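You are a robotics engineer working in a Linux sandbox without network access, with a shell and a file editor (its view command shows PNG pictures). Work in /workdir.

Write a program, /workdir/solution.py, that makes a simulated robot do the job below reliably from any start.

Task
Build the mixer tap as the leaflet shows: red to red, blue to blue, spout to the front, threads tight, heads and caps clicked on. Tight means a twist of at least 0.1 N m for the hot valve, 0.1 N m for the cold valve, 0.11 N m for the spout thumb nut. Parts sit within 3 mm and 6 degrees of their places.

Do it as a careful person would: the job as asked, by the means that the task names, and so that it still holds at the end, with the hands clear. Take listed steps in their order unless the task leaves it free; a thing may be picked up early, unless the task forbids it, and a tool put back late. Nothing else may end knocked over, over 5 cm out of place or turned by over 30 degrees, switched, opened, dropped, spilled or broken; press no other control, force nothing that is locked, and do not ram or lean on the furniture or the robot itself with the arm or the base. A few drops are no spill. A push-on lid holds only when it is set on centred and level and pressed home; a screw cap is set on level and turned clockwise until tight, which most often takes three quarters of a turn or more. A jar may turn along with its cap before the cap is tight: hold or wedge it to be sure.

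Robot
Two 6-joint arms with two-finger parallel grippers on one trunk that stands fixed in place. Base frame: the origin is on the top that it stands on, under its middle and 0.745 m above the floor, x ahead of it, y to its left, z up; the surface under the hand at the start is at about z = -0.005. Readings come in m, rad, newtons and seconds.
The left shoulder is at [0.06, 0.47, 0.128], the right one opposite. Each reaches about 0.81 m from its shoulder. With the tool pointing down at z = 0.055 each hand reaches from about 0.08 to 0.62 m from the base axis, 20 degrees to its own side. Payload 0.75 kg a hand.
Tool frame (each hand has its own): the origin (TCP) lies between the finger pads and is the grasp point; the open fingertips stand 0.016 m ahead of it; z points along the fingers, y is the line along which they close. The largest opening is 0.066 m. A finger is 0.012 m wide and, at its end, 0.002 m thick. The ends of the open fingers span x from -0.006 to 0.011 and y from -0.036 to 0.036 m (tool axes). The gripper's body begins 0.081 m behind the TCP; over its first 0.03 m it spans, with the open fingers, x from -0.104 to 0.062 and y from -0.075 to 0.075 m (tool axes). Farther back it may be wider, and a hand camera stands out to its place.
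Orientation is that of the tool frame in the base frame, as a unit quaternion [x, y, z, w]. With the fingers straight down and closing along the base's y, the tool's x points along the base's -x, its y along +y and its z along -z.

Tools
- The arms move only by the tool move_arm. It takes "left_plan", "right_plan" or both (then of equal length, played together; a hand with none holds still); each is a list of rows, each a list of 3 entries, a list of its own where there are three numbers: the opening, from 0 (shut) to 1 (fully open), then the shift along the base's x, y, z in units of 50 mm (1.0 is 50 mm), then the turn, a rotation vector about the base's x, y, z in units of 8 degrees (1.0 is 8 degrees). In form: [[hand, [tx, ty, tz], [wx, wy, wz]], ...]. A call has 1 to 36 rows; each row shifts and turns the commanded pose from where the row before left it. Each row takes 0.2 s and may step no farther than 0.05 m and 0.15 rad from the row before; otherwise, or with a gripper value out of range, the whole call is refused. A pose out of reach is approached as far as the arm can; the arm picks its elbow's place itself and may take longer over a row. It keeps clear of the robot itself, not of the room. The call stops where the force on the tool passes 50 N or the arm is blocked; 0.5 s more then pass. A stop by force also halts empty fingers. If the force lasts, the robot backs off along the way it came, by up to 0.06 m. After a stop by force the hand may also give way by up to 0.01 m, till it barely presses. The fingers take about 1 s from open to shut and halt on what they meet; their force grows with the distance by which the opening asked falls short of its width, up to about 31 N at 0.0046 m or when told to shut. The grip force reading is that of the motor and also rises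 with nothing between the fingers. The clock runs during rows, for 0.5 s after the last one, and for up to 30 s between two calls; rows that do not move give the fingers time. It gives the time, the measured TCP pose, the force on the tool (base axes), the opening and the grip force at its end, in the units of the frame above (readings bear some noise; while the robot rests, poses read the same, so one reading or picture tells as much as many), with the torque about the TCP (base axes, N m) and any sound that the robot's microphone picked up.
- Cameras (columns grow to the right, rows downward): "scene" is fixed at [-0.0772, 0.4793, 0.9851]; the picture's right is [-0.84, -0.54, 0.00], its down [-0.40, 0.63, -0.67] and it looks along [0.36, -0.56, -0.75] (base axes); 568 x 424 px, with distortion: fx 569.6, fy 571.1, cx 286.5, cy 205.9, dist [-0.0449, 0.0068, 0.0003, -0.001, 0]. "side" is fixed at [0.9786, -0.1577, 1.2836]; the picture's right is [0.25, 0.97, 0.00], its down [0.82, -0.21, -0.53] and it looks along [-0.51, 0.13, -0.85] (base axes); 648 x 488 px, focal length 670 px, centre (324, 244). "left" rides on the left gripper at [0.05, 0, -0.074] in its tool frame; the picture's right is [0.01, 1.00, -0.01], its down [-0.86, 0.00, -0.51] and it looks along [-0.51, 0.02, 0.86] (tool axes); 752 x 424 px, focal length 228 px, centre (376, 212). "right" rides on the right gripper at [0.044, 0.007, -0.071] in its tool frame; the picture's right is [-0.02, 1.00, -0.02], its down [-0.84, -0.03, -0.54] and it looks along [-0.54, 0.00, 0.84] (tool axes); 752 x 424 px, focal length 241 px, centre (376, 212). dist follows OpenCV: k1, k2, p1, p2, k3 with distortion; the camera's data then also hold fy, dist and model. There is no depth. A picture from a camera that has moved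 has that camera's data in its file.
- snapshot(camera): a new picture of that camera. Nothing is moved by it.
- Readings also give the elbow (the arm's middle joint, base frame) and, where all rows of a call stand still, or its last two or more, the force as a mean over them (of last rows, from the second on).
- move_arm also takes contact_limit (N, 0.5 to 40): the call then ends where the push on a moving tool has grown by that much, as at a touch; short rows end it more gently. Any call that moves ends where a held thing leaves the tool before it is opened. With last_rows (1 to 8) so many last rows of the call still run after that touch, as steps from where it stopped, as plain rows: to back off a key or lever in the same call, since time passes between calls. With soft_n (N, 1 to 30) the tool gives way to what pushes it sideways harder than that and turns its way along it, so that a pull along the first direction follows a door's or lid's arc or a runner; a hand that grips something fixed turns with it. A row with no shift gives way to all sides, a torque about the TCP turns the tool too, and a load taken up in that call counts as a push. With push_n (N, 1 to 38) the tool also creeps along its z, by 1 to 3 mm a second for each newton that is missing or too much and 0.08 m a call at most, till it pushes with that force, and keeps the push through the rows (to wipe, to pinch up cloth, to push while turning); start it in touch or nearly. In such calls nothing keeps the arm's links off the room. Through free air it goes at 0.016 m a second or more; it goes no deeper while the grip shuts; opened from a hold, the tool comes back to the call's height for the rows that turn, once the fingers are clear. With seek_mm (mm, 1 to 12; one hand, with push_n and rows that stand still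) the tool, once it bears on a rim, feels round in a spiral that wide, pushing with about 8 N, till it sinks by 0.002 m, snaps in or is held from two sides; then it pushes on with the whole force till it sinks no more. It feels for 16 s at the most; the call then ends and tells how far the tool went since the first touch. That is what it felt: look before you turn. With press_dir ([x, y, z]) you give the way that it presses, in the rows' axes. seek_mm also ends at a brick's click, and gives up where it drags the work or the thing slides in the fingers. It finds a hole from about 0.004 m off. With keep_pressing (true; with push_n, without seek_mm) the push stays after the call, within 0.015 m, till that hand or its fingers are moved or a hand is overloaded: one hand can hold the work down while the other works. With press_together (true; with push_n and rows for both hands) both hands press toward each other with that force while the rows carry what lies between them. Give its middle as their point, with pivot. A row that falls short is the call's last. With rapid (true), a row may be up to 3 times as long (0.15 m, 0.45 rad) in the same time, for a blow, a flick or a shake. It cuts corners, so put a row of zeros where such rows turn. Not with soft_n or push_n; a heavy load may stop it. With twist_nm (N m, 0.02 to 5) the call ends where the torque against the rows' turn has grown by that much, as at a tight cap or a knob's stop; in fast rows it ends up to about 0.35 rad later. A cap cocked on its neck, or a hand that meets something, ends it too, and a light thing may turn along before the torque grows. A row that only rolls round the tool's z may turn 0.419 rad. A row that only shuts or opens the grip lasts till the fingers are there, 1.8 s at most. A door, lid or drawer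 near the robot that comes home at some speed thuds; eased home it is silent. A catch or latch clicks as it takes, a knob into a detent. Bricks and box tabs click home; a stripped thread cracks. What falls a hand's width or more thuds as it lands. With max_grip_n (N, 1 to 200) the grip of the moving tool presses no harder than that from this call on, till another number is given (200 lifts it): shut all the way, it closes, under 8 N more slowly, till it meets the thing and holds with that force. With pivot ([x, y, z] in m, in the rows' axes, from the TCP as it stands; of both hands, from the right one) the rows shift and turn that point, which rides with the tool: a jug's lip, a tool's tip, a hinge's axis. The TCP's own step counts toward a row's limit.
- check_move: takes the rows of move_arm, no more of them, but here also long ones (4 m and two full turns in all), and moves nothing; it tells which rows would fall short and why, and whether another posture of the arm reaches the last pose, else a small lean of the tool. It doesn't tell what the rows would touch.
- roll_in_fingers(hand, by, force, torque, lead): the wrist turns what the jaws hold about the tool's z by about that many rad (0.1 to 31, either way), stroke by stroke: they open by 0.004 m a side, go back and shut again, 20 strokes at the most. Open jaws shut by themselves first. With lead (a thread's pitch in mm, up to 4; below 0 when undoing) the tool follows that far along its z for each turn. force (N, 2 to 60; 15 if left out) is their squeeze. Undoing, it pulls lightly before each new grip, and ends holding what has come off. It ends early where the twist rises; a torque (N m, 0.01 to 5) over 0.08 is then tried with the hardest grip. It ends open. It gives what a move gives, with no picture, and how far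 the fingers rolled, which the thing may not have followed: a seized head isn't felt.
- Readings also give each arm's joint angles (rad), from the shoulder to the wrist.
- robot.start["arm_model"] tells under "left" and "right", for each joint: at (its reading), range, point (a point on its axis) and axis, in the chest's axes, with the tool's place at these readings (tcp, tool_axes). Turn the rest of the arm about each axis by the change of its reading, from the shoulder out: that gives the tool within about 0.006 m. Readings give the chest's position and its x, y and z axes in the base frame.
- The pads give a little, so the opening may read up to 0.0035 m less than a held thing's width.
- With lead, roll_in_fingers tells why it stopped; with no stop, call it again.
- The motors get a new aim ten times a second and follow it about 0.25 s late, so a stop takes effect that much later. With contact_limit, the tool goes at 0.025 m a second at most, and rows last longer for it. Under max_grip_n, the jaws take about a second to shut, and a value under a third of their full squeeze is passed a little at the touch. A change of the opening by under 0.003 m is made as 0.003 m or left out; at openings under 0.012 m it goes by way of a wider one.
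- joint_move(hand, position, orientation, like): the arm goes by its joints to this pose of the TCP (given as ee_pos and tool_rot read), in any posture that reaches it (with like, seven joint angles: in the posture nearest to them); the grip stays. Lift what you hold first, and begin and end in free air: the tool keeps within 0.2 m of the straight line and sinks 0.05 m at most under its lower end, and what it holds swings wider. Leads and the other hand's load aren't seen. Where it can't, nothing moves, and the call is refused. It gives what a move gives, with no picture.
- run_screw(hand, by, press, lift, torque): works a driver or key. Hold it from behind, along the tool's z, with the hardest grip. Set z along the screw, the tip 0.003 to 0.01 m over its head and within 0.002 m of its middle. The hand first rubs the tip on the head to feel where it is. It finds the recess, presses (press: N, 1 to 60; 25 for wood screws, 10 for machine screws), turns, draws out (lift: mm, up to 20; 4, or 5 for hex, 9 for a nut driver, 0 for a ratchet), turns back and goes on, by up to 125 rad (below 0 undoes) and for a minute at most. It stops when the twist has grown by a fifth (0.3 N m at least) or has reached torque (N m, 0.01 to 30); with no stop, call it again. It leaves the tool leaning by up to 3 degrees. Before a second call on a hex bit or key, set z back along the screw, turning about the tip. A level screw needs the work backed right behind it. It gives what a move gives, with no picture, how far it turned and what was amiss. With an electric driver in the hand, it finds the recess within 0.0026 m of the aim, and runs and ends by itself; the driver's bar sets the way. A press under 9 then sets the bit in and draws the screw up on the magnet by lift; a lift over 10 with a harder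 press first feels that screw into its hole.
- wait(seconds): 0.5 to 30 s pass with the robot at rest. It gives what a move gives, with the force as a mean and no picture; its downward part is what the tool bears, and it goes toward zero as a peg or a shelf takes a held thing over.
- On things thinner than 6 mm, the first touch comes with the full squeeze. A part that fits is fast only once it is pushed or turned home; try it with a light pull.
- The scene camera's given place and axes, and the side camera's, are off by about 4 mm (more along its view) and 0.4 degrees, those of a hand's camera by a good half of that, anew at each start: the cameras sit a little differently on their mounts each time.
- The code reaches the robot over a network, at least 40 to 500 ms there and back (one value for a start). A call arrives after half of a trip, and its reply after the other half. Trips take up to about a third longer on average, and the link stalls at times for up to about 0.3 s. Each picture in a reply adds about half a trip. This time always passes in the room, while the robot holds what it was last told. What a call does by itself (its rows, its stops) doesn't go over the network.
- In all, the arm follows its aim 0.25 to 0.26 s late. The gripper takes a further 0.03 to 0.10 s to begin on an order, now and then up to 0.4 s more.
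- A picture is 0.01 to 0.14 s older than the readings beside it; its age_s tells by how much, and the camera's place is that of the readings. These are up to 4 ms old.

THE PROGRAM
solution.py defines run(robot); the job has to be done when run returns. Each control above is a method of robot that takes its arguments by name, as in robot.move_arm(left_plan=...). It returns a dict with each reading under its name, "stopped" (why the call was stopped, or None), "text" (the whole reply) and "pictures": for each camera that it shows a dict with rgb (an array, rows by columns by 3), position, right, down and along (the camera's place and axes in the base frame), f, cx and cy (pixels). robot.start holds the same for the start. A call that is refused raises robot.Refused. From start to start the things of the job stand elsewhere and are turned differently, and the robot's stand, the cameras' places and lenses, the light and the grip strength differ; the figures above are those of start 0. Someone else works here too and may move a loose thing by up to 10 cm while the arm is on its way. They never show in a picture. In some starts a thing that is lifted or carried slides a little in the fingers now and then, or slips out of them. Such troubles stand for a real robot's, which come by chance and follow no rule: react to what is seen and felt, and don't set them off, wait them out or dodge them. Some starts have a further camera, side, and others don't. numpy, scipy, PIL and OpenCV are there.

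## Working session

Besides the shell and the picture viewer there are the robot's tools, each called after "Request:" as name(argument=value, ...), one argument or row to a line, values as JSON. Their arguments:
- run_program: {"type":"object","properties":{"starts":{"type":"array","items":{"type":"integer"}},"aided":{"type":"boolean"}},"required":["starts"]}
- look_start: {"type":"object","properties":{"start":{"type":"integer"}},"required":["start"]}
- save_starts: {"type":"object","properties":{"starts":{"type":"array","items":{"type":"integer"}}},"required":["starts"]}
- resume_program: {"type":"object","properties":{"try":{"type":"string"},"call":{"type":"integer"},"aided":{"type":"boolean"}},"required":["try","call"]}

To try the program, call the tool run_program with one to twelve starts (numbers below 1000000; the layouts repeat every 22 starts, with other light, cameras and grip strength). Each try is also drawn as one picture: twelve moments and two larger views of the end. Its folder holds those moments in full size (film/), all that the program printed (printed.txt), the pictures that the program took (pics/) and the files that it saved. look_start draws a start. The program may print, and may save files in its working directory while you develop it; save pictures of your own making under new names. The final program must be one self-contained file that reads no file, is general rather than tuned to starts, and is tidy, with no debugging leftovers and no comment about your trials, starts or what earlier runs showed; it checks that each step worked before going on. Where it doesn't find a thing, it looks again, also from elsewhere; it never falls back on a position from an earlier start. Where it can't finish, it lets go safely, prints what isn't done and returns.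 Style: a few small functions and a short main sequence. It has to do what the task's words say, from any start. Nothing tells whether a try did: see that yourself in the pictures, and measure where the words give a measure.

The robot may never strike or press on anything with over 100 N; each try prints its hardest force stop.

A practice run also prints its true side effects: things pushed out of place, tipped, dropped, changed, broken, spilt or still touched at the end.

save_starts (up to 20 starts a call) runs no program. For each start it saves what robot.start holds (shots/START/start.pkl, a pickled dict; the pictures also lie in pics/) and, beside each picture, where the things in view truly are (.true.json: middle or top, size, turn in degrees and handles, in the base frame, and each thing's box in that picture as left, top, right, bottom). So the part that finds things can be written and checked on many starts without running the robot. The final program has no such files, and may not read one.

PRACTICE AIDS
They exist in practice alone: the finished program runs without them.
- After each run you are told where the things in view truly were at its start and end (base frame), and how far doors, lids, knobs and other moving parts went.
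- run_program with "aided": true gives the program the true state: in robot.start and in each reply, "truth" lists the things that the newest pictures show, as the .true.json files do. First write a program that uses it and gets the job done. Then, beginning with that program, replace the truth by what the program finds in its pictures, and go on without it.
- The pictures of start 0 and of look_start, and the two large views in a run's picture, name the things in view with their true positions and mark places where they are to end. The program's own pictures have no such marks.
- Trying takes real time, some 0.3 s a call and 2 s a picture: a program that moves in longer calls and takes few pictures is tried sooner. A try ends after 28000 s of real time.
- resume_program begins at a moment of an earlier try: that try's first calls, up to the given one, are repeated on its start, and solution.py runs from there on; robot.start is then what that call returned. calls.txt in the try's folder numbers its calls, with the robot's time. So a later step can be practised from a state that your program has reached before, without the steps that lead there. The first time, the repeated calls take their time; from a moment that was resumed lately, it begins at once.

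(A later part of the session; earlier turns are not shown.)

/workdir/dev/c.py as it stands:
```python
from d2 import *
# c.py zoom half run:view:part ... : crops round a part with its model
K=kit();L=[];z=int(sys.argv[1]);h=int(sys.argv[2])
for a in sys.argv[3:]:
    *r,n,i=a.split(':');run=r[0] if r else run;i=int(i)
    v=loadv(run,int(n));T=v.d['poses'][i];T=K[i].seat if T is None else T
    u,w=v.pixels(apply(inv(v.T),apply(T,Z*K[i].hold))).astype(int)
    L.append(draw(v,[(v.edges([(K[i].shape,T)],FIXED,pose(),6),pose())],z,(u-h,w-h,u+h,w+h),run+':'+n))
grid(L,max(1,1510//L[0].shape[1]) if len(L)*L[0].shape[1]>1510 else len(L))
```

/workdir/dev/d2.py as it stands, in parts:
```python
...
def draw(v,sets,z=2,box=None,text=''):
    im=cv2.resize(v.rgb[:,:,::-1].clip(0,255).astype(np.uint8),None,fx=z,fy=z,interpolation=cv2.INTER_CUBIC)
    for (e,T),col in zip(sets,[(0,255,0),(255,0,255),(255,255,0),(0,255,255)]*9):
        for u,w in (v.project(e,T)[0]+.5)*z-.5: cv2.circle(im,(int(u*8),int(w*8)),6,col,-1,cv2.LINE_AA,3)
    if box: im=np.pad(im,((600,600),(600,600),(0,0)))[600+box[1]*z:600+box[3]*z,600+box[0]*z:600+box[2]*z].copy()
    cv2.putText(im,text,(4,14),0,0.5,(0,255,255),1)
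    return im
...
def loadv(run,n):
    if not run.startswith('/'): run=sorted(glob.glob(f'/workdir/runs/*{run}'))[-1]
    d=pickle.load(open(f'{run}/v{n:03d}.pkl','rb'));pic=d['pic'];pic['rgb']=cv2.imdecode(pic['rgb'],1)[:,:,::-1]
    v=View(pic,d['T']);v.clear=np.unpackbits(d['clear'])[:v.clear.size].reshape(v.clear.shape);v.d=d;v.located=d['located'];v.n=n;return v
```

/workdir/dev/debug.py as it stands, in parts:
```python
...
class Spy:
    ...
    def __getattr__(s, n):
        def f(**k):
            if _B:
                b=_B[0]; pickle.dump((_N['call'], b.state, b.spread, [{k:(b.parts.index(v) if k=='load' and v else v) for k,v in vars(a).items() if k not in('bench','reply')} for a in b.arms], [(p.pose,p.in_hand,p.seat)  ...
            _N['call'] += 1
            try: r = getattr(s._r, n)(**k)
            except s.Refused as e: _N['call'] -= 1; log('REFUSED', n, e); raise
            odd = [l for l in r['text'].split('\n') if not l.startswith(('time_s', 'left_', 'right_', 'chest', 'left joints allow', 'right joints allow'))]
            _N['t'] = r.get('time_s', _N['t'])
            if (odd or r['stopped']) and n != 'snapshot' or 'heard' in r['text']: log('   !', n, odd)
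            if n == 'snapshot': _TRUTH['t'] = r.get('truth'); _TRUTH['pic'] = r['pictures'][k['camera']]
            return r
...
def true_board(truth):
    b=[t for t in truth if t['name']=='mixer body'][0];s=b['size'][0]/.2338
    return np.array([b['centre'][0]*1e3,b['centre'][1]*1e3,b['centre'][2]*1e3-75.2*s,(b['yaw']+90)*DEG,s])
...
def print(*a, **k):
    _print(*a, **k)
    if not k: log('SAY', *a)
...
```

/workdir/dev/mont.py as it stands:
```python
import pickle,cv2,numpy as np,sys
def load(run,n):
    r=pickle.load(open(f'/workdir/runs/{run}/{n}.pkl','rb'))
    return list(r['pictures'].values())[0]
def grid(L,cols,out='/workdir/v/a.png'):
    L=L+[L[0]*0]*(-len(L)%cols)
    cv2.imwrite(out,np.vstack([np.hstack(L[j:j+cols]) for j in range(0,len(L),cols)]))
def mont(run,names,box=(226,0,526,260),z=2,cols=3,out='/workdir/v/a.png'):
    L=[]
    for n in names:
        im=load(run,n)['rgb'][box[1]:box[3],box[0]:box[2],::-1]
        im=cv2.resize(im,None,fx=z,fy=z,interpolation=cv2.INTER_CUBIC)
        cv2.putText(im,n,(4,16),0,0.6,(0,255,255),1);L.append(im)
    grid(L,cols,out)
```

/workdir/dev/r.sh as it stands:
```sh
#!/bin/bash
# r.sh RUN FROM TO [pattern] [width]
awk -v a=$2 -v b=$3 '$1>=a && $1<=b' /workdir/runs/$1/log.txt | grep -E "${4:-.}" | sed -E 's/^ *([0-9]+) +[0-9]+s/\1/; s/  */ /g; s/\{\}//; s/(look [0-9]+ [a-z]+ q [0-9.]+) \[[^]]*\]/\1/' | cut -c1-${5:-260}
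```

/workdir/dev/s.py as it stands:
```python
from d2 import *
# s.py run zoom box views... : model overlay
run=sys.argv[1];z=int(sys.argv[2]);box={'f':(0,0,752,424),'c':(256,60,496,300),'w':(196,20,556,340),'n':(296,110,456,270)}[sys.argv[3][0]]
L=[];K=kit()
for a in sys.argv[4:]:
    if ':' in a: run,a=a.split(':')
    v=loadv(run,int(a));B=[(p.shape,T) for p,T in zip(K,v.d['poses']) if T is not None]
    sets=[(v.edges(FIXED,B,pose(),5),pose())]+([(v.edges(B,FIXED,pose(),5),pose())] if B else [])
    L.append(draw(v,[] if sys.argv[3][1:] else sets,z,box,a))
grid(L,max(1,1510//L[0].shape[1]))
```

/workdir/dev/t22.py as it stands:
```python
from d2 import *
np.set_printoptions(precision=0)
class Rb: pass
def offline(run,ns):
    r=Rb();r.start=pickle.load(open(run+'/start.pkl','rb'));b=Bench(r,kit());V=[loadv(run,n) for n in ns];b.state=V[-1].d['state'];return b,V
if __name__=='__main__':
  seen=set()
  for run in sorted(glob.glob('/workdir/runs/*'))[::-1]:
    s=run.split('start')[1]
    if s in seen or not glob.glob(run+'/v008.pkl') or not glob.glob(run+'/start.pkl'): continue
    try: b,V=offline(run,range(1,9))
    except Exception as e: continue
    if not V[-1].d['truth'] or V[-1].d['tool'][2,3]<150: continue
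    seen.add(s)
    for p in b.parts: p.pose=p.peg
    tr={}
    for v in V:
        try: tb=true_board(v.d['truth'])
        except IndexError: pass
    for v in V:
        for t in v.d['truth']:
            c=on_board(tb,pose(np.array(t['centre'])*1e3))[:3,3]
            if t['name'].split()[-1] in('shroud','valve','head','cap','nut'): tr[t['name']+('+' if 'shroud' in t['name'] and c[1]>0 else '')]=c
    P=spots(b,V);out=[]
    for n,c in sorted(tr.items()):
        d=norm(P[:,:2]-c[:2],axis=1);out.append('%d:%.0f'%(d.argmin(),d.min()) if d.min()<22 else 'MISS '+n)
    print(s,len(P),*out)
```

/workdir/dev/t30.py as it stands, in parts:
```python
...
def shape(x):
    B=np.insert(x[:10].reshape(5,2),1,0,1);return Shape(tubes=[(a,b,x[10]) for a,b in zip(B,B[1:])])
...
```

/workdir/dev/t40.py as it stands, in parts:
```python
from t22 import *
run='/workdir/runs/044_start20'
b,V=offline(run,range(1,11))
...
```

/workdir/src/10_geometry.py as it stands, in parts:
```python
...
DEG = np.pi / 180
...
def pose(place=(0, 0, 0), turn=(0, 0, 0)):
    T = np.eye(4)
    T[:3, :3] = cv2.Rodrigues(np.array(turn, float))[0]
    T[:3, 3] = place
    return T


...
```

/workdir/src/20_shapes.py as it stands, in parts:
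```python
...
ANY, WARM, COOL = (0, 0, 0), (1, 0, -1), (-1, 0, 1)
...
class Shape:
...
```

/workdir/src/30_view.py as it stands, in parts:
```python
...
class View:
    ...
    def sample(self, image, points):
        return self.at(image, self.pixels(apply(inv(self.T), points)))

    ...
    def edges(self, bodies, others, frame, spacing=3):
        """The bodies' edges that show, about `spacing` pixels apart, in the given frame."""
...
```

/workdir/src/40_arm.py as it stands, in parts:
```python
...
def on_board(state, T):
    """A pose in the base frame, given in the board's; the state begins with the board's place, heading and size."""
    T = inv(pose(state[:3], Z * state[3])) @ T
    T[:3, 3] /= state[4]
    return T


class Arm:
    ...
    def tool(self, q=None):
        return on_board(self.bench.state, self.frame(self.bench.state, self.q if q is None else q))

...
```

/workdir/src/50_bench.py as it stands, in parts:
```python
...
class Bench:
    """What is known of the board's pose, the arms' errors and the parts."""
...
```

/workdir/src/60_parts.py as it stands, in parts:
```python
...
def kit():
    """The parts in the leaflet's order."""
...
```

View /workdir/v/a.png

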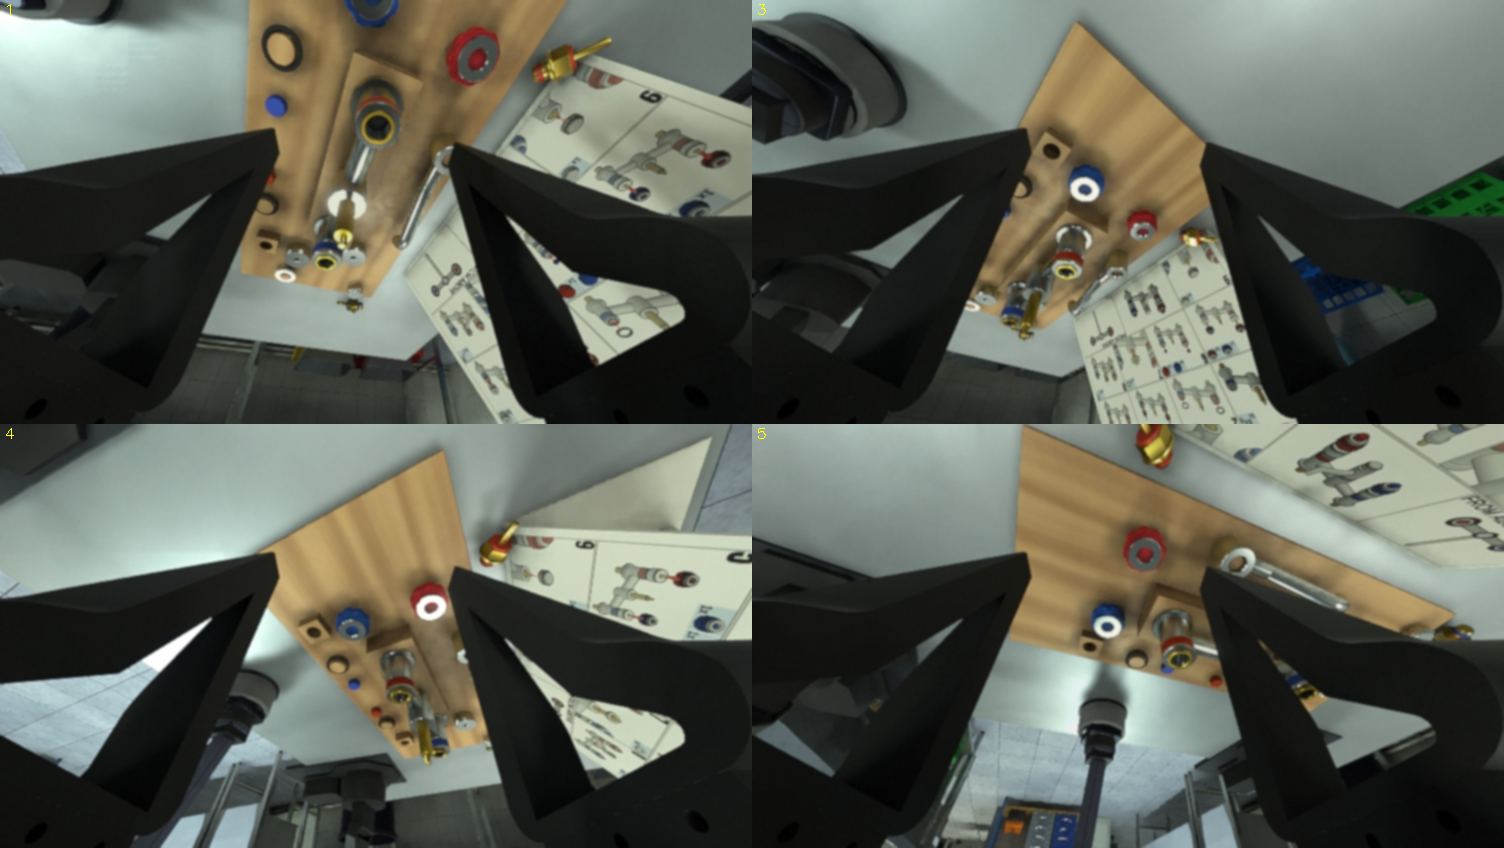

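```bash
cd /workdir/dev && sed -i "s/'chest', 'left joints allow'/'chest', 'stops so far', 'left joints allow'/" debug.py && sed -i "/stops so far: [0-9]*, the hardest at [0-9]* N'\]/d" ../runs/045*/log.txt && cat > t41.py <<'E'
from d2 import *
np.set_printoptions(precision=0)
for s in sorted(int(x.split('/')[-1]) for x in glob.glob('/workdir/shots/*')):
    T=[]
    for f in glob.glob(f'/workdir/shots/{s}/pics/*.true.json'):
        d=json.load(open(f)); T+=[v for v in d.values() if isinstance(v,list)][0]
    L=[t for t in T if 'leaflet' in t['name']]
    if L:
        b=true_board(T);t=L[0];c=on_board(b,pose(np.array(t['centre'])*1e3))[:3,3]
        print(s,'%.3f'%b[4],c*b[4],np.array(t['size'])*1e3,t['tilt'],'%.0f'%(t['yaw']+90-b[3]/DEG),'bx %.0f'%b[0],end=' | ')
print({t['name'] for t in T})
E
python t41.py; ./r.sh 045_start22 38 90 "." 200; ./r.sh 045_start27 140 520 "sight|SAY|IDENT|FOUND|TRUE|PRESS|grip|PLAN" 150 | head -60
```

```text
2 1.035 [268. -15. 120.] [420. 193. 265.] 0 1 bx 321 | 3 0.958 [270. -29. 121.] [420. 193. 265.] 0 -1 bx 329 | 7 1.022 [254. -26. 120.] [420. 193. 265.] 0 -1 bx 266 | 8 1.018 [266.  -8. 121.] [420. 193. 265.] 0 0 bx 348 | 13 0.937 [272.  10. 121.] [420. 193. 265.] 0 0 bx 287 | 15 0.954 [251. -43. 122.] [420. 193. 265.] 0 0 bx 201 | 16 1.005 [259. -64. 121.] [420. 193. 265.] 0 -3 bx 278 | 18 1.044 [263. -41. 120.] [420. 193. 265.] 0 -1 bx 273 | 20 1.044 [265. -48. 120.] [420. 193. 265.] 0 -1 bx 374 | 21 1.022 [268.  -6. 121.] [420. 193. 265.] 0 0 bx 380 | 22 1.022 [273.  -3. 121.] [420. 193. 265.] 0 -1 bx 315 | 24 1.035 [268. -15. 120.] [420. 193. 265.] 0 1 bx 321 | 35 0.937 [272.  10. 121.] [420. 193. 265.] 0 0 bx 287 | 44 1.022 [273.  -3. 121.] [420. 193. 265.] 0 -1 bx 315 | 57 0.937 [272.  10. 121.] [420. 193. 265.] 0 0 bx 287 |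 100013 1.014 [256. -37. 120.] [420. 193. 265.] 0 0 bx 200 | {'swivel spout', 'hot index cap', 'spout thumb nut', 'cold valve', 'mixer tap leaflet', 'valve seal', 'valve shroud', 'cold tap head', 'hot valve', 'spout bearing', 'cold index cap', 'hot tap head', 'mixer body'}
42 look 11 right q 0.78 tool [-96.4 100.6 59.7]
42 sight [-100.0 100.0 8.0 lean 0.0 to 0] -> [-100.6 99.9 9.1 lean 0.0 to 48] q 0.70 hot seal
44 look 12 right q 0.74 tool [-97.3 101.4 27.8]
44 sight [-100.6 99.9 9.1 lean 0.0 to 48] -> [-100.5 99.7 9.1 lean 0.0 to 37] q 0.77 hot seal
50 creep 0.3 0.2 8.4 | -0.1 -0.2 4.9 | 0.0 -0.3 2.3 | -0.7 -1.0 -1.9 | -1.1 -1.5 -2.8 | -0.7 -0.4 -2.4
52 grip 0.0 {'max_grip_n': 200} -> 37.4 32.6 tool [-99.2 101.1 5.1] scale 1.020
60 grip 53.4  -> 53.6 0.1 tool [-105.6 99.4 10.8] scale 1.020
62 look 13 right q 0.65 tool [-113.3 94. 46.2]
62 sight [-106.2 98.1 12.8 lean 32.0 to -150] -> [-106.3 97.2 12.1 lean 29.5 to -163] q 0.81 hot seal
62 TRUE hot seal [-106.9 96.8 11.6] foot 9.7 tilt 34 yaw 165
62 PLAN hot seal [-106.3 97.2 12.1 lean 29.5 to -163] cost 3.3 right hand [-2.5 15.0 -2.8 lean 19.2 to 90] q [ 1.3 0.6 1.4 -0.1 1.1 -0.6] to [0.0 90.0 98.8 lean 0.0 to 0] 0.2s
66 look 14 right q 0.66 tool [-101.6 101.9 72.9]
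66 sight [-106.3 97.2 12.1 lean 29.5 to -163] -> [-105.0 97.9 11.8 lean 33.1 to -162] q 0.87 hot seal
68 look 15 right q 0.76 tool [-95.7 104.9 41.6]
68 sight [-105.0 97.9 11.8 lean 33.1 to -162] -> [-105.0 97.7 11.7 lean 33.7 to -162] q 0.86 hot seal
73 creep -1.7 -0.5 7.9 | -1.7 -1.1 3.2 | -1.1 -0.9 0.4 | -0.0 -0.5 0.9 | 0.4 0.4 -0.2
75 grip 0.0 {'max_grip_n': 200} -> 4.6 33.0 tool [-91.2 106.1 18.9] scale 1.020
76 ! move_arm ['stops so far: 1, the hardest at 50 N', 'stopped in row 2 (right hand): the force on the tool passed its limit at 50 N (the readings are from after the stop); the commanded pose is now 
76 TRUE hot seal [-106.9 96.8 11.6] foot 9.7 tilt 34 yaw 165
76 SAY hot seal: stopped in row 2 (right hand): the force on the tool passed its limit at 50 N (the readings are from after the stop); the commanded pose is now the measured one
79 grip 16.0  -> 16.1 0.0 tool [-90. 107.9 24.8] scale 1.020
87 look 16 left q 0.65 tool [-25. 134. 199.7]
150 PRESS hot seal 0.8 F 22 
155 sight [-100.0 -100.0 8.0 lean 0.0 to 0] -> [-100.0 -99.8 8.9 lean 0.0 to 96] q 0.75 cold seal
157 sight [-100.0 -99.8 8.9 lean 0.0 to 96] -> [-100.2 -99.9 9.2 lean 0.0 to 84] q 0.80 cold seal
163 grip 0.0 {'max_grip_n': 200} -> 35.6 33.1 tool [-101.2 -98.5 5.1] scale 0.967
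171 grip 51.6  -> 51.5 0.1 tool [ -99.8 -102.7 8.3] scale 0.967
173 sight [-98.0 -105.1 10.1 lean 31.9 to -90] -> [-100.4 -105.6 11.4 lean 33.1 to -90] q 0.89 cold seal
173 TRUE cold seal [-100.7 -105.4 11.3] foot 9.3 tilt 33 yaw -8
173 PLAN cold seal [-100.4 -105.6 11.4 lean 33.1 to -90] cost 3.0 right hand [-2.5 -14.7 -3.4 lean 21.4 to -90] q [0.9 0.1 2. 0.2 0.8 0.9] to [0.0 -90
177 sight [-100.4 -105.6 11.4 lean 33.1 to -90] -> [-100.6 -104.4 11.4 lean 33.5 to -89] q 0.89 cold seal
179 sight [-100.6 -104.4 11.4 lean 33.5 to -89] -> [-100.7 -104.1 11.3 lean 33.7 to -89] q 0.81 cold seal
198 grip 0.0 {'max_grip_n': 200} -> 5.0 33.3 tool [-96.2 -89.6 16.2] scale 0.967
222 grip 21.0  -> 20.8 0.0 tool [-13.1 -81.3 94.2] scale 0.967
224 sight [0.3 -89.8 100.9 lean 0.7 to -122] -> none q 0.42 cold seal
224 TRUE cold seal [ -2.5 -83.4 96.8] foot 94.8 tilt 15 yaw 103
224 SAY cold seal: it is not where it should be
227 grip 36.8  -> 37.0 0.0 tool [-23. -78.3 121.2] scale 0.967
264 IDENT cold seal 4 10 0.39 [-53.4 46.1 10.0 lean 33.0 to 140] 1s
264 FOUND cold seal [-53.4 46.1 10.0 lean 33.0 to 140]
264 TRUE cold seal [ 0.5 89.6 95.8] foot 93.7 tilt 0 yaw 209
264 PLAN cold seal [-53.4 46.1 10.0 lean 33.0 to 140] cost 25.3 102.0 inf inf inf inf inf inf inf inf 102.6 inf inf inf inf inf inf inf inf 101.9 inf 
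268 sight [-53.4 46.1 10.0 lean 33.0 to 140] -> none q 0.21 cold seal
268 TRUE cold seal [ -2.5 -83.4 96.8] foot 94.8 tilt 15 yaw 103
268 SAY cold seal: it is not where it should be
271 grip 66.0  -> 66.0 0.1 tool [-49.2 41.5 64.4] scale 0.966
311 IDENT hot head 16 1 0.74 [83.4 201.8 -1.0 lean 0.1 to -23] 1s
311 IDENT cold head 16 1 0.67 [83.3 -166.1 -0.2 lean 0.0 to 55] 1s
311 IDENT hot cap 16 1 0.87 [-78.0 36.4 -1.1 lean 0.0 to -139] 1s
311 IDENT cold cap 16 1 0.88 [-100.1 -31.8 -0.9 lean 0.0 to -150] 1s
311 IDENT hot valve 16 72 0.34 [-56.0 139.2 20.5 lean 104.6 to 79] 9s
311 IDENT cold valve 16 72 0.56 [72.0 -358.3 8.1 lean 103.5 to -16] 3s
311 IDENT hot shroud 16 1 0.78 [-44.1 -154.0 0.3 lean 0.0 to -149] 1s
311 IDENT cold shroud 16 1 0.73 [27.4 169.5 0.6 lean 0.1 to 1] 1s
311 IDENT thumb nut 16 1 0.65 [31.0 -253.1 1.3 lean 0.0 to -21] 1s
311 IDENT hot valve 16 72 0.32 [-56.4 139.5 20.1 lean 104.8 to 76] 7s
311 IDENT cold seal 5 10 0.29 [-55.5 164.4 8.9 lean 34.1 to -95] 2s
311 FOUND cold seal [-97.8 -101.1 5.9 lean 0.1 to -43]
311 TRUE cold seal [ -2.5 -83.4 96.8] foot 94.8 tilt 15 yaw 103
315 sight [-97.8 -101.1 5.9 lean 0.1 to -43] -> none q 0.28 cold seal
315 TRUE cold seal [ -2.5 -83.4 96.8] foot 94.8 tilt 15 yaw 103
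315 SAY cold seal: it is not where it should be
318 grip 66.0  -> 66.0 0.2 tool [-103.7 -96.8 60.7] scale 0.966
357 IDENT hot head 16 1 0.68 [83.2 201.9 -0.7 lean 0.0 to 44] 1s
357 IDENT cold head 16 1 0.66 [83.4 -165.9 -0.9 lean 0.0 to 114] 1s
357 IDENT hot cap 16 1 0.86 [-78.1 35.8 -0.1 lean 0.0 to 105] 1s
357 IDENT cold cap 16 1 0.73 [-100.5 -32.3 -0.2 lean 0.0 to 165] 1s
357 IDENT hot valve 16 72 0.33 [-55.8 139.9 20.9 lean 107.8 to 77] 12s
357 IDENT cold valve 16 72 0.60 [72.0 -358.4 9.0 lean 104.4 to -16] 3s
357 IDENT hot shroud 16 1 0.83 [-44.2 -153.9 0.3 lean 0.0 to -138] 1s
357 IDENT cold shroud 16 1 0.68 [27.3 169.8 0.4 lean 0.0 to 87] 1s
357 IDENT thumb nut 16 1 0.61 [31.0 -253.4 1.4 lean 0.0 to -155] 1s
357 IDENT hot valve 16 72 0.34 [-55.5 139.4 20.8 lean 107.4 to 78] 13s
357 IDENT cold seal 6 10 0.23 [180.0 241.5 -12.0 lean 0.0 to 0] 2s
357 FOUND cold seal [-97.7 -99.6 6.2 lean 0.1 to -42]
357 TRUE cold seal [ -2.5 -83.4 96.8] foot 94.8 tilt 15 yaw 103
362 sight [-97.7 -99.6 6.2 lean 0.1 to -42] -> [-98.7 -100.4 6.2 lean 0.1 to -43] q 0.27 cold seal
364 sight [-98.7 -100.4 6.2 lean 0.1 to -43] -> none q 0.24 cold seal
364 TRUE cold seal [ -2.5 -83.4 96.8] foot 94.8 tilt 15 yaw 103
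364 SAY cold seal: it is not where it should be
367 grip 66.0  -> 66.0 0.0 tool [ -95.3 -100.2 26. ] scale 0.966
404 IDENT hot head 16 1 0.71 [83.3 201.9 -0.8 lean 0.1 to -62] 1s
```

```bash
cd /workdir/dev && ./r.sh 045_start27 179 226 "." 330;  ./r.sh 045_start27 404 480 "SAY|FOUND|TRUE|PRESS|grip|FINAL|look" 150 | head -20; python c.py 4 46 045_start27:29:1 30:1 31:1 32:1; cp ../v/a.png ../v/b.png; python s.py 045_start20 1 fx 94 98
```

```text
179 look 30 right q 0.76 tool [-98.4 -92.5 39.5]
179 sight [-100.6 -104.4 11.4 lean 33.5 to -89] -> [-100.7 -104.1 11.3 lean 33.7 to -89] q 0.81 cold seal
196 creep 0.9 -1.7 7.6 | 0.9 -1.4 5.3 | 0.4 -0.4 2.6 | -0.5 -0.0 0.7 | -1.6 -1.0 -1.2 | -1.6 -0.8 -1.2 | -1.6 -0.7 -1.2 | -1.3 -0.6 -1.0 | -1.2 -0.4 -1.0 | -1.3 -0.3 -1.1 | -1.1 -0.0 -0.7 | -1.1 -0.0 -0.7 | -1.1 0.1 -0.7 | -1.0 0.3 -0.7 | -1.0 0.3 -0.7 | -1.0 0.3 -0.7 | -0.9 0.3 -0.7
198 grip 0.0 {'max_grip_n': 200} -> 5.0 33.3 tool [-96.2 -89.6 16.2] scale 0.967
200 look 31 right q 0.70 tool [-89. -90.5 58.6]
200 inspect [-4.4 -14.6 -2.1 lean 22.2 to -92] -> [-3.4 -14.3 -1.5 lean 20.9 to -94] q 0.75 0.75 open 5.0 at [-92.6 -104.2 54.3 lean 32.5 to -91]
204 look 32 right q 0.77 tool [-10.6 -81.6 132.1]
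204 inspect [-3.4 -14.3 -1.5 lean 20.9 to -94] -> [-3.4 -14.2 -1.5 lean 20.2 to -93] q 0.72 0.76 open 5.0 at [1.7 -88.7 135.8 lean 0.6 to -177]
208 creep 0.9 2.1 7.7 | 0.1 1.0 4.3 | 0.4 -0.3 2.3 | 0.2 0.0 -0.5
209 look 33 right q 0.67 tool [-12.3 -83.4 100.2]
209 inspect [-3.4 -14.2 -1.5 lean 20.2 to -93] -> [-3.4 -14.2 -1.4 lean 20.4 to -92] q 0.67 0.64 open 5.0 at [0.1 -90.5 103.7 lean 0.6 to 19]
217 creep 0.1 -0.5 3.9 | -0.1 0.1 1.0 | -0.0 0.1 1.0 | -0.0 0.1 1.0 | 0.1 0.1 1.0 | 0.1 0.2 1.0 | 0.1 0.2 0.9 | 0.2 0.2 1.0 | 0.2 0.2 1.0
220 sink 0.2 0.2 2.1 | 0.2 0.1 2.1 | 0.2 0.2 2.1 | 0.3 0.2 2.1
222 grip 21.0  -> 20.8 0.0 tool [-13.1 -81.3 94.2] scale 0.967
224 look 34 right q 0.72 tool [-20.5 -80.4 121.9]
224 sight [0.3 -89.8 100.9 lean 0.7 to -122] -> none q 0.42 cold seal
224 TRUE cold seal [ -2.5 -83.4 96.8] foot 94.8 tilt 15 yaw 103
224 SAY cold seal: it is not where it should be
404 look 78 right q 0.79 tool [ 107.5 -183.1 199.2]
404 FOUND cold seal [-0.7 -89.6 96.1 lean 1.0 to -97]
404 TRUE cold seal [ -2.5 -83.4 96.8] foot 94.8 tilt 15 yaw 103
408 look 79 right q 0.68 tool [ -0.4 -89.9 118.3]
410 look 80 right q 0.63 tool [ 0.6 -88.8 100.6]
415 grip 0.0 {'max_grip_n': 8} -> 36.6 9.9 tool [ -0.2 -90.5 91.8] scale 0.966
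417 grip 52.6  -> 52.5 0.1 tool [ -0.5 -90.9 91.7] scale 0.966
422 look 81 right q 0.69 tool [ 0.7 -89. 121. ]
424 look 82 right q 0.70 tool [ -0.6 -90.4 98.5]
429 grip 0.0 {'max_grip_n': 8} -> 41.6 8.0 tool [ -1.9 -87.7 91.5] scale 0.966
431 grip 57.6  -> 57.4 0.0 tool [ -2. -87.8 91.5] scale 0.966
435 look 83 right q 0.68 tool [ -0.2 -90.5 134. ]
437 look 84 right q 0.71 tool [ 1.6 -90.5 113.6]
449 PRESS cold seal -0.2 F 24 
449 FINAL cold seal [ -1.4 -82.4 96.8] foot 94.8 tilt 16 yaw 105
454 look 85 left q 0.64 tool [-19.4 112.4 196.9]
458 look 86 left q 0.82 tool [-130.6 194.7 200.9]
461 look 87 left q 0.70 tool [-87.9 306.2 202. ]
465 look 88 left q 0.72 tool [ 55.5 277.6 197.4]
468 look 89 left q 0.81 tool [124.6 173.5 198.6]
```

View /workdir/v/a.png

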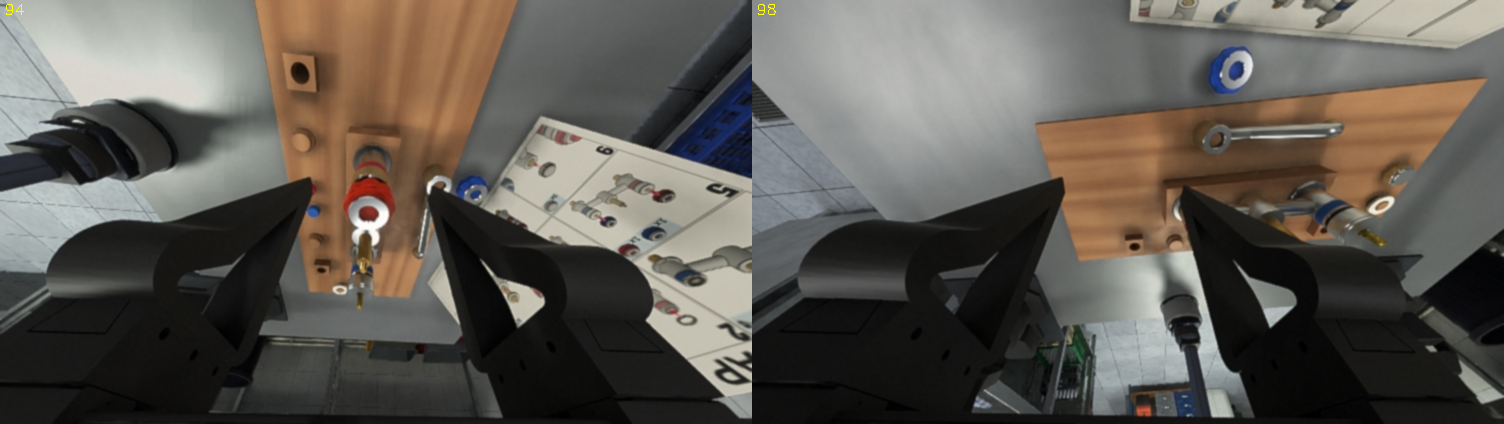

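```bash
cd /workdir/dev && cat > t42.py <<'E'
from t22 import *
L=[]
for run in sorted(glob.glob('/workdir/runs/04[45]*'))[1:]+['/workdir/runs/043_start12','/workdir/runs/043_start14']:
    if '044_start20' in run: continue
    V=[loadv(run,n) for n in (1,4,5,6,9,10)]
    g=np.moveaxis(np.mgrid[320:80:-2.,380:-380:-2.,-12:-11],0,-1)[:,:,0]
    best=np.zeros(g.shape[:2]);im=np.zeros(g.shape)
    for v in V:
        w=v.sample(v.clear,g)/norm(g-v.T[:3,3],axis=2);m=w>best;im[m]=v.sample(v.rgb,g)[m];best=np.maximum(best,w)
    im=im[:,:,::-1].astype(np.uint8).copy()
    for x in (150,200,250): im[(320-x)//2,::4]=(0,255,0)
    for y in (-200,0,200): im[::4,(380-y)//2]=(0,255,0)
    t=[t for v in V for t in v.d['truth'] if 'leaflet' in t['name']][0];s=V[-1].d['state']
    c=on_board(s,pose(np.array(t['centre'])*1e3))[:3,3]
    cv2.putText(im,'%s %.0f %.0f %.0f'%(run[-2:],c[0],c[1],t['yaw']+90-s[3]/DEG),(4,14),0,0.45,(0,255,255),1);L.append(cv2.resize(im,None,fx=1.3,fy=1.3))
grid(L,3)
E
python t42.py
```

```text
(no output)
```

View /workdir/v/a.png

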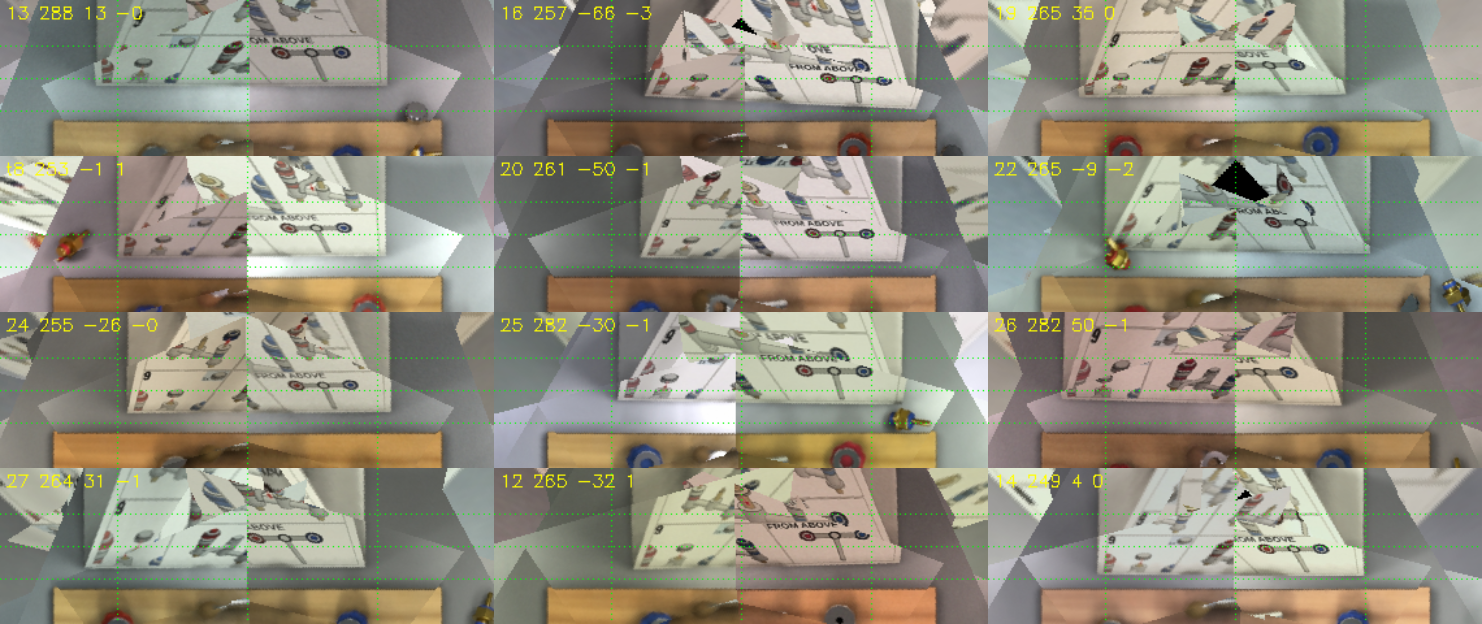

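```bash
cd /workdir/dev && cat mv.py; python mv.py 045_start20 3 1 100 | grep -i leaflet; ./r.sh 045_start20 690 781 "PLAN|look|!" 190;  cat > t43.py <<'E'
from t22 import *
for run in sorted(glob.glob('/workdir/runs/'+sys.argv[1]+'*')):
    last=None;out=[]
    for f in sorted(glob.glob(run+'/v*.pkl')):
        for t in pickle.load(open(f,'rb'))['truth'] or []:
            if 'leaflet' in t['name']:
                c=np.array(t['centre'])*1e3
                if last is not None and norm(c-last)>1: out.append('%s:%.0f'%(f[-7:-4],norm(c-last)))
                last=c
    if out: print(run[-11:],*out)
E
python t43.py '04[0345]'
```

```text
# mv.py RUN [mm] : which things moved between views (base frame)
import sys,pickle,glob,numpy as np
run=sorted(glob.glob(f'/workdir/runs/*{sys.argv[1]}'))[-1];last={};lim=float(sys.argv[2]) if len(sys.argv)>2 else 3
lo,hi=(map(int,sys.argv[3:5]) if len(sys.argv)>3 else (0,999))
for f in sorted(glob.glob(run+'/v*.pkl')):
    d=pickle.load(open(f,'rb'));out=[];n=int(f[-7:-4])
    for t in d['truth'] or []:
        c=np.array(t['centre'])*1e3;k=t['name']
        if k in('valve seal','valve shroud','mixer tap board'): continue
        if k in last and np.linalg.norm(c-last[k])>lim: out.append('%s %s'%(k.replace('spout ','').replace('index ','').replace('tap ',''),np.round(c-last[k]).astype(int).tolist()));last[k]=c
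        last.setdefault(k,c)
    if out and lo<=n<=hi: print(n,*out)
94 cold head [103, -106, -55] mixer leaflet [38, -2, 0]
700 look 82 right q 0.75 tool [ 0.2 -89.3 145.4]
700 PLAN hot head [63.9 -193.2 -0.5 lean 0.0 to 114] cost 2.0 right hand [5.0 0.0 -5.0 lean 30.0 to 180] q [ 0.6 0.8 1.1 -0.2 1.8 -0.3] to [0.0 90.0 127.0 lean 0.0 to 0] 1.8s
704 look 83 right q 0.70 tool [ 75.1 -182.7 56.8]
706 look 84 right q 0.73 tool [ 62.9 -194.6 25.2]
716 look 85 right q 0.65 tool [ 62.6 -194.2 46.9]
721 look 86 right q 0.65 tool [ -1.4 91.4 183.8]
724 look 87 right q 0.61 tool [ -0.7 91.2 157.7]
734 look 88 right q 0.69 tool [ 3.5 81.1 184. ]
740 look 89 left q 0.79 tool [ -0.2 90.5 191.1]
742 look 90 left q 0.82 tool [ 0.6 89.4 167.9]
756 ! move_arm ['heard: snap']
757 PLAN cold head [80.5 153.6 -1.0 lean 0.0 to 38] cost 7.5 left hand [-14.0 0.0 -1.6 lean 50.0 to 0] q [-0.6 0.5 1.9 1.7 -0.5 -1.1] to [0.0 -90.0 127.0 lean 0.0 to 0] 1.2s
761 look 91 left q 0.73 tool [ 74.7 173.2 49.8]
763 look 92 left q 0.74 tool [ 80.7 150.1 30.5]
773 look 93 left q 0.71 tool [ 79.2 149.4 51.4]
775 ! move_arm ['stopped in row 14 (left hand): the held thing left the tool; the commanded pose is now the measured one']
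/040_start1 104:3
040_start11 097:711
040_start12 059:695
043_start11 073:711 076:711 134:711 136:711 181:711 188:711 198:711 199:711 224:711
043_start12 056:695 059:695 172:695 173:695
044_start11 059:711 062:711 131:711 133:711
045_start20 094:38
045_start24 058:584 060:584 117:584 120:584
```

```bash
cd /workdir/dev && ./r.sh 045_start20 757 781 "REFUSED" 400; grep -c REFUSED ../runs/04[345]*/log.txt | tr '\n' ' '; grep -E "^ *77[3-7]" ../runs/045_start20/calls.txt | cut -c1-200; cat > t44.py <<'E'
from t22 import *
np.set_printoptions(precision=2)
def restore(run,call):
    run='/workdir/runs/'+run;r=Rb();r.start=pickle.load(open(run+'/start.pkl','rb'));b=Bench(r,kit());f=open(run+'/ck.pkl','rb')
    while True:
        c=pickle.load(f)
        if c[0]==call: break
    b.state,b.spread=c[1:3]
    for a,d in zip(b.arms,c[3]): vars(a).update(d); a.load=None if a.load is None else b.parts[a.load]
    for p,d in zip(b.parts,c[4]): p.pose,p.in_hand=d[:2]
    return b
if __name__=='__main__':
  for c in range(int(sys.argv[3]),int(sys.argv[4])):
    b=restore(sys.argv[1],c);a=b.arms[int(sys.argv[2])];print(c,a.q,a.aim,a.tool()[:3,3].round(1),a.force,a.opening)
E
python t44.py 045_start20 0 773 779;  python t44.py 045_start22 1 70 78
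```

```text
774 REFUSED joint_move it found no way there; nothing moved
../runs/043_start11/log.txt:1 ../runs/043_start12/log.txt:3 ../runs/043_start13/log.txt:0 ../runs/043_start14/log.txt:1 ../runs/043_start16/log.txt:0 ../runs/043_start8/log.txt:1 ../runs/044_start11/log.txt:1 ../runs/044_start13/log.txt:0 ../runs/044_start16/log.txt:1 ../runs/044_start19/log.txt:1 ../runs/044_start20/log.txt:0 ../runs/044_start8/log.txt:2 ../runs/045_start20/log.txt:2 ../runs/045_start22/log.txt:0 ../runs/045_start24/log.txt:2 ../runs/045_start25/log.txt:0 ../runs/045_start26/log.txt:1 ../runs/045_start27/log.txt:1 773 1146.3 s snapshot
774 1148.6 s move_arm
775 1152.8 s move_arm
776 1154.0 s joint_move
777 1156.0 s joint_move
773 [-0.57  0.36  1.89  1.9  -0.56 -1.4 ] [-0.57  0.32  1.87  1.91 -0.56 -1.42] [ 79.2 149.4  51.4] [-0.6  0.9 -6.6] 48.7
774 [-0.57  0.32  1.87  2.   -0.58 -1.51] [-0.57  0.29  1.85  2.   -0.58 -1.52] [ 79.2 149.9  70.6] [ 0.4  0.1 -5.4] 48.7
775 [-0.81  0.46  1.43  1.34 -0.02 -1.06] [-0.81  0.44  1.42  1.34 -0.02 -1.06] [163.4  33.2 193.7] [-0.2 -0.1 -0.3] 0.0
776 [-0.86  0.5   1.34  1.08  0.1  -0.83] [-0.86  0.49  1.31  1.08  0.1  -0.85] [161.5  16.8 203. ] [-4.9  7.9  2.9] 0.0
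777 [-1.15  0.7   0.79  0.18  0.79 -0.18] [-1.15  0.68  0.77  0.17  0.79 -0.18] [  3.  -94.9 192.4] [-7.7 15.1 -4. ] 0.0
778 [-1.15  0.7   0.78  0.17  0.79 -0.18] [-1.14  0.69  0.76  0.17  0.79 -0.17] [  2.5 -96.2 190. ] [-6.2 12.1 -2.8] 0.0
70 [ 1.34  0.54  1.41 -0.22  1.09 -0.51] [ 1.34  0.53  1.41 -0.22  1.08 -0.51] [-94.2 103.   21.5] [-1.4 -3.4  2.3] 13.6
71 [ 1.34  0.55  1.41 -0.22  1.09 -0.51] [ 1.34  0.54  1.39 -0.22  1.09 -0.52] [-93.6 103.2  18.6] [ -3.7 -10.7   0.1] 13.6
72 [ 1.34  0.55  1.4  -0.22  1.1  -0.52] [ 1.34  0.55  1.38 -0.22  1.09 -0.52] [-92.6 103.7  19.1] [ -2.5 -10.8  -1.1] 13.6
73 [ 1.34  0.56  1.4  -0.22  1.1  -0.52] [ 1.34  0.55  1.38 -0.22  1.09 -0.52] [-92.2 104.5  18. ] [ -3.9 -11.4   0.3] 13.6
74 [ 1.34  0.56  1.39 -0.22  1.1  -0.52] [ 1.34  0.54  1.39 -0.22  1.09 -0.51] [-92.  105.3  19. ] [-0.6  0.4  0.7] 13.6
75 [ 1.34  0.56  1.39 -0.22  1.09 -0.52] [ 1.34  0.54  1.39 -0.22  1.09 -0.51] [-91.2 106.1  18.9] [0.7 1.7 0.8] 4.6
76 [ 1.34  0.55  1.39 -0.22  1.09 -0.52] [ 1.34  0.53  1.38 -0.23  1.09 -0.51] [-89.7 108.3  25. ] [-0.7 -0.9  1.9] 0.0
77 [ 1.34  0.55  1.39 -0.22  1.1  -0.52] [ 1.34  0.53  1.38 -0.23  1.09 -0.51] [-89.7 107.3  24.8] [-0.5 -7.4 -1.4] 0.0
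```

```bash
cd /workdir/dev && cat > t45.py <<'E'
from t22 import *
L=[]
for run,ns in (('045_start22',(2,4,7,9)),('045_start26',(2,4))):
  V=[loadv(run,n) for n in range(1,11)]
  t=[t for v in V for t in v.d['truth'] if t['name']=='mixer tap leaflet'][0];s=V[-1].d['state']
  T=on_board(s,pose(np.array(t['centre'])*1e3-Z*132.5,Z*(t['yaw']+90)*DEG));print(t,T[:3,3])
  C=np.array([(-96.5,-210,0),(-96.5,210,0),(84,210,265),(84,-210,265)])/s[4]
  S=Shape(lines=[(a,b,Z,ANY) for a,b in zip(C,np.roll(C,1,0))]+[(c,c*(1,1,0),X,ANY) for c in C[2:]])
  for n in ns: v=V[n-1];L.append(draw(v,[(v.edges([(S,T)],[],pose(),6),pose())],1,None,str(n)))
grid(L,2)
E
python t45.py
```

```text
{'name': 'mixer tap leaflet', 'centre': [0.587, -0.045, 0.128], 'size': [0.42, 0.193, 0.265], 'yaw': -85.0, 'tilt': 0, 'foot_top_z': [-0.005, 0.26]} [265.  -9. -11.]
{'name': 'mixer tap leaflet', 'centre': [0.588, 0.012, 0.124], 'size': [0.42, 0.193, 0.265], 'yaw': -87.0, 'tilt': 0, 'foot_top_z': [-0.008, 0.257]} [282.  50. -11.]
```

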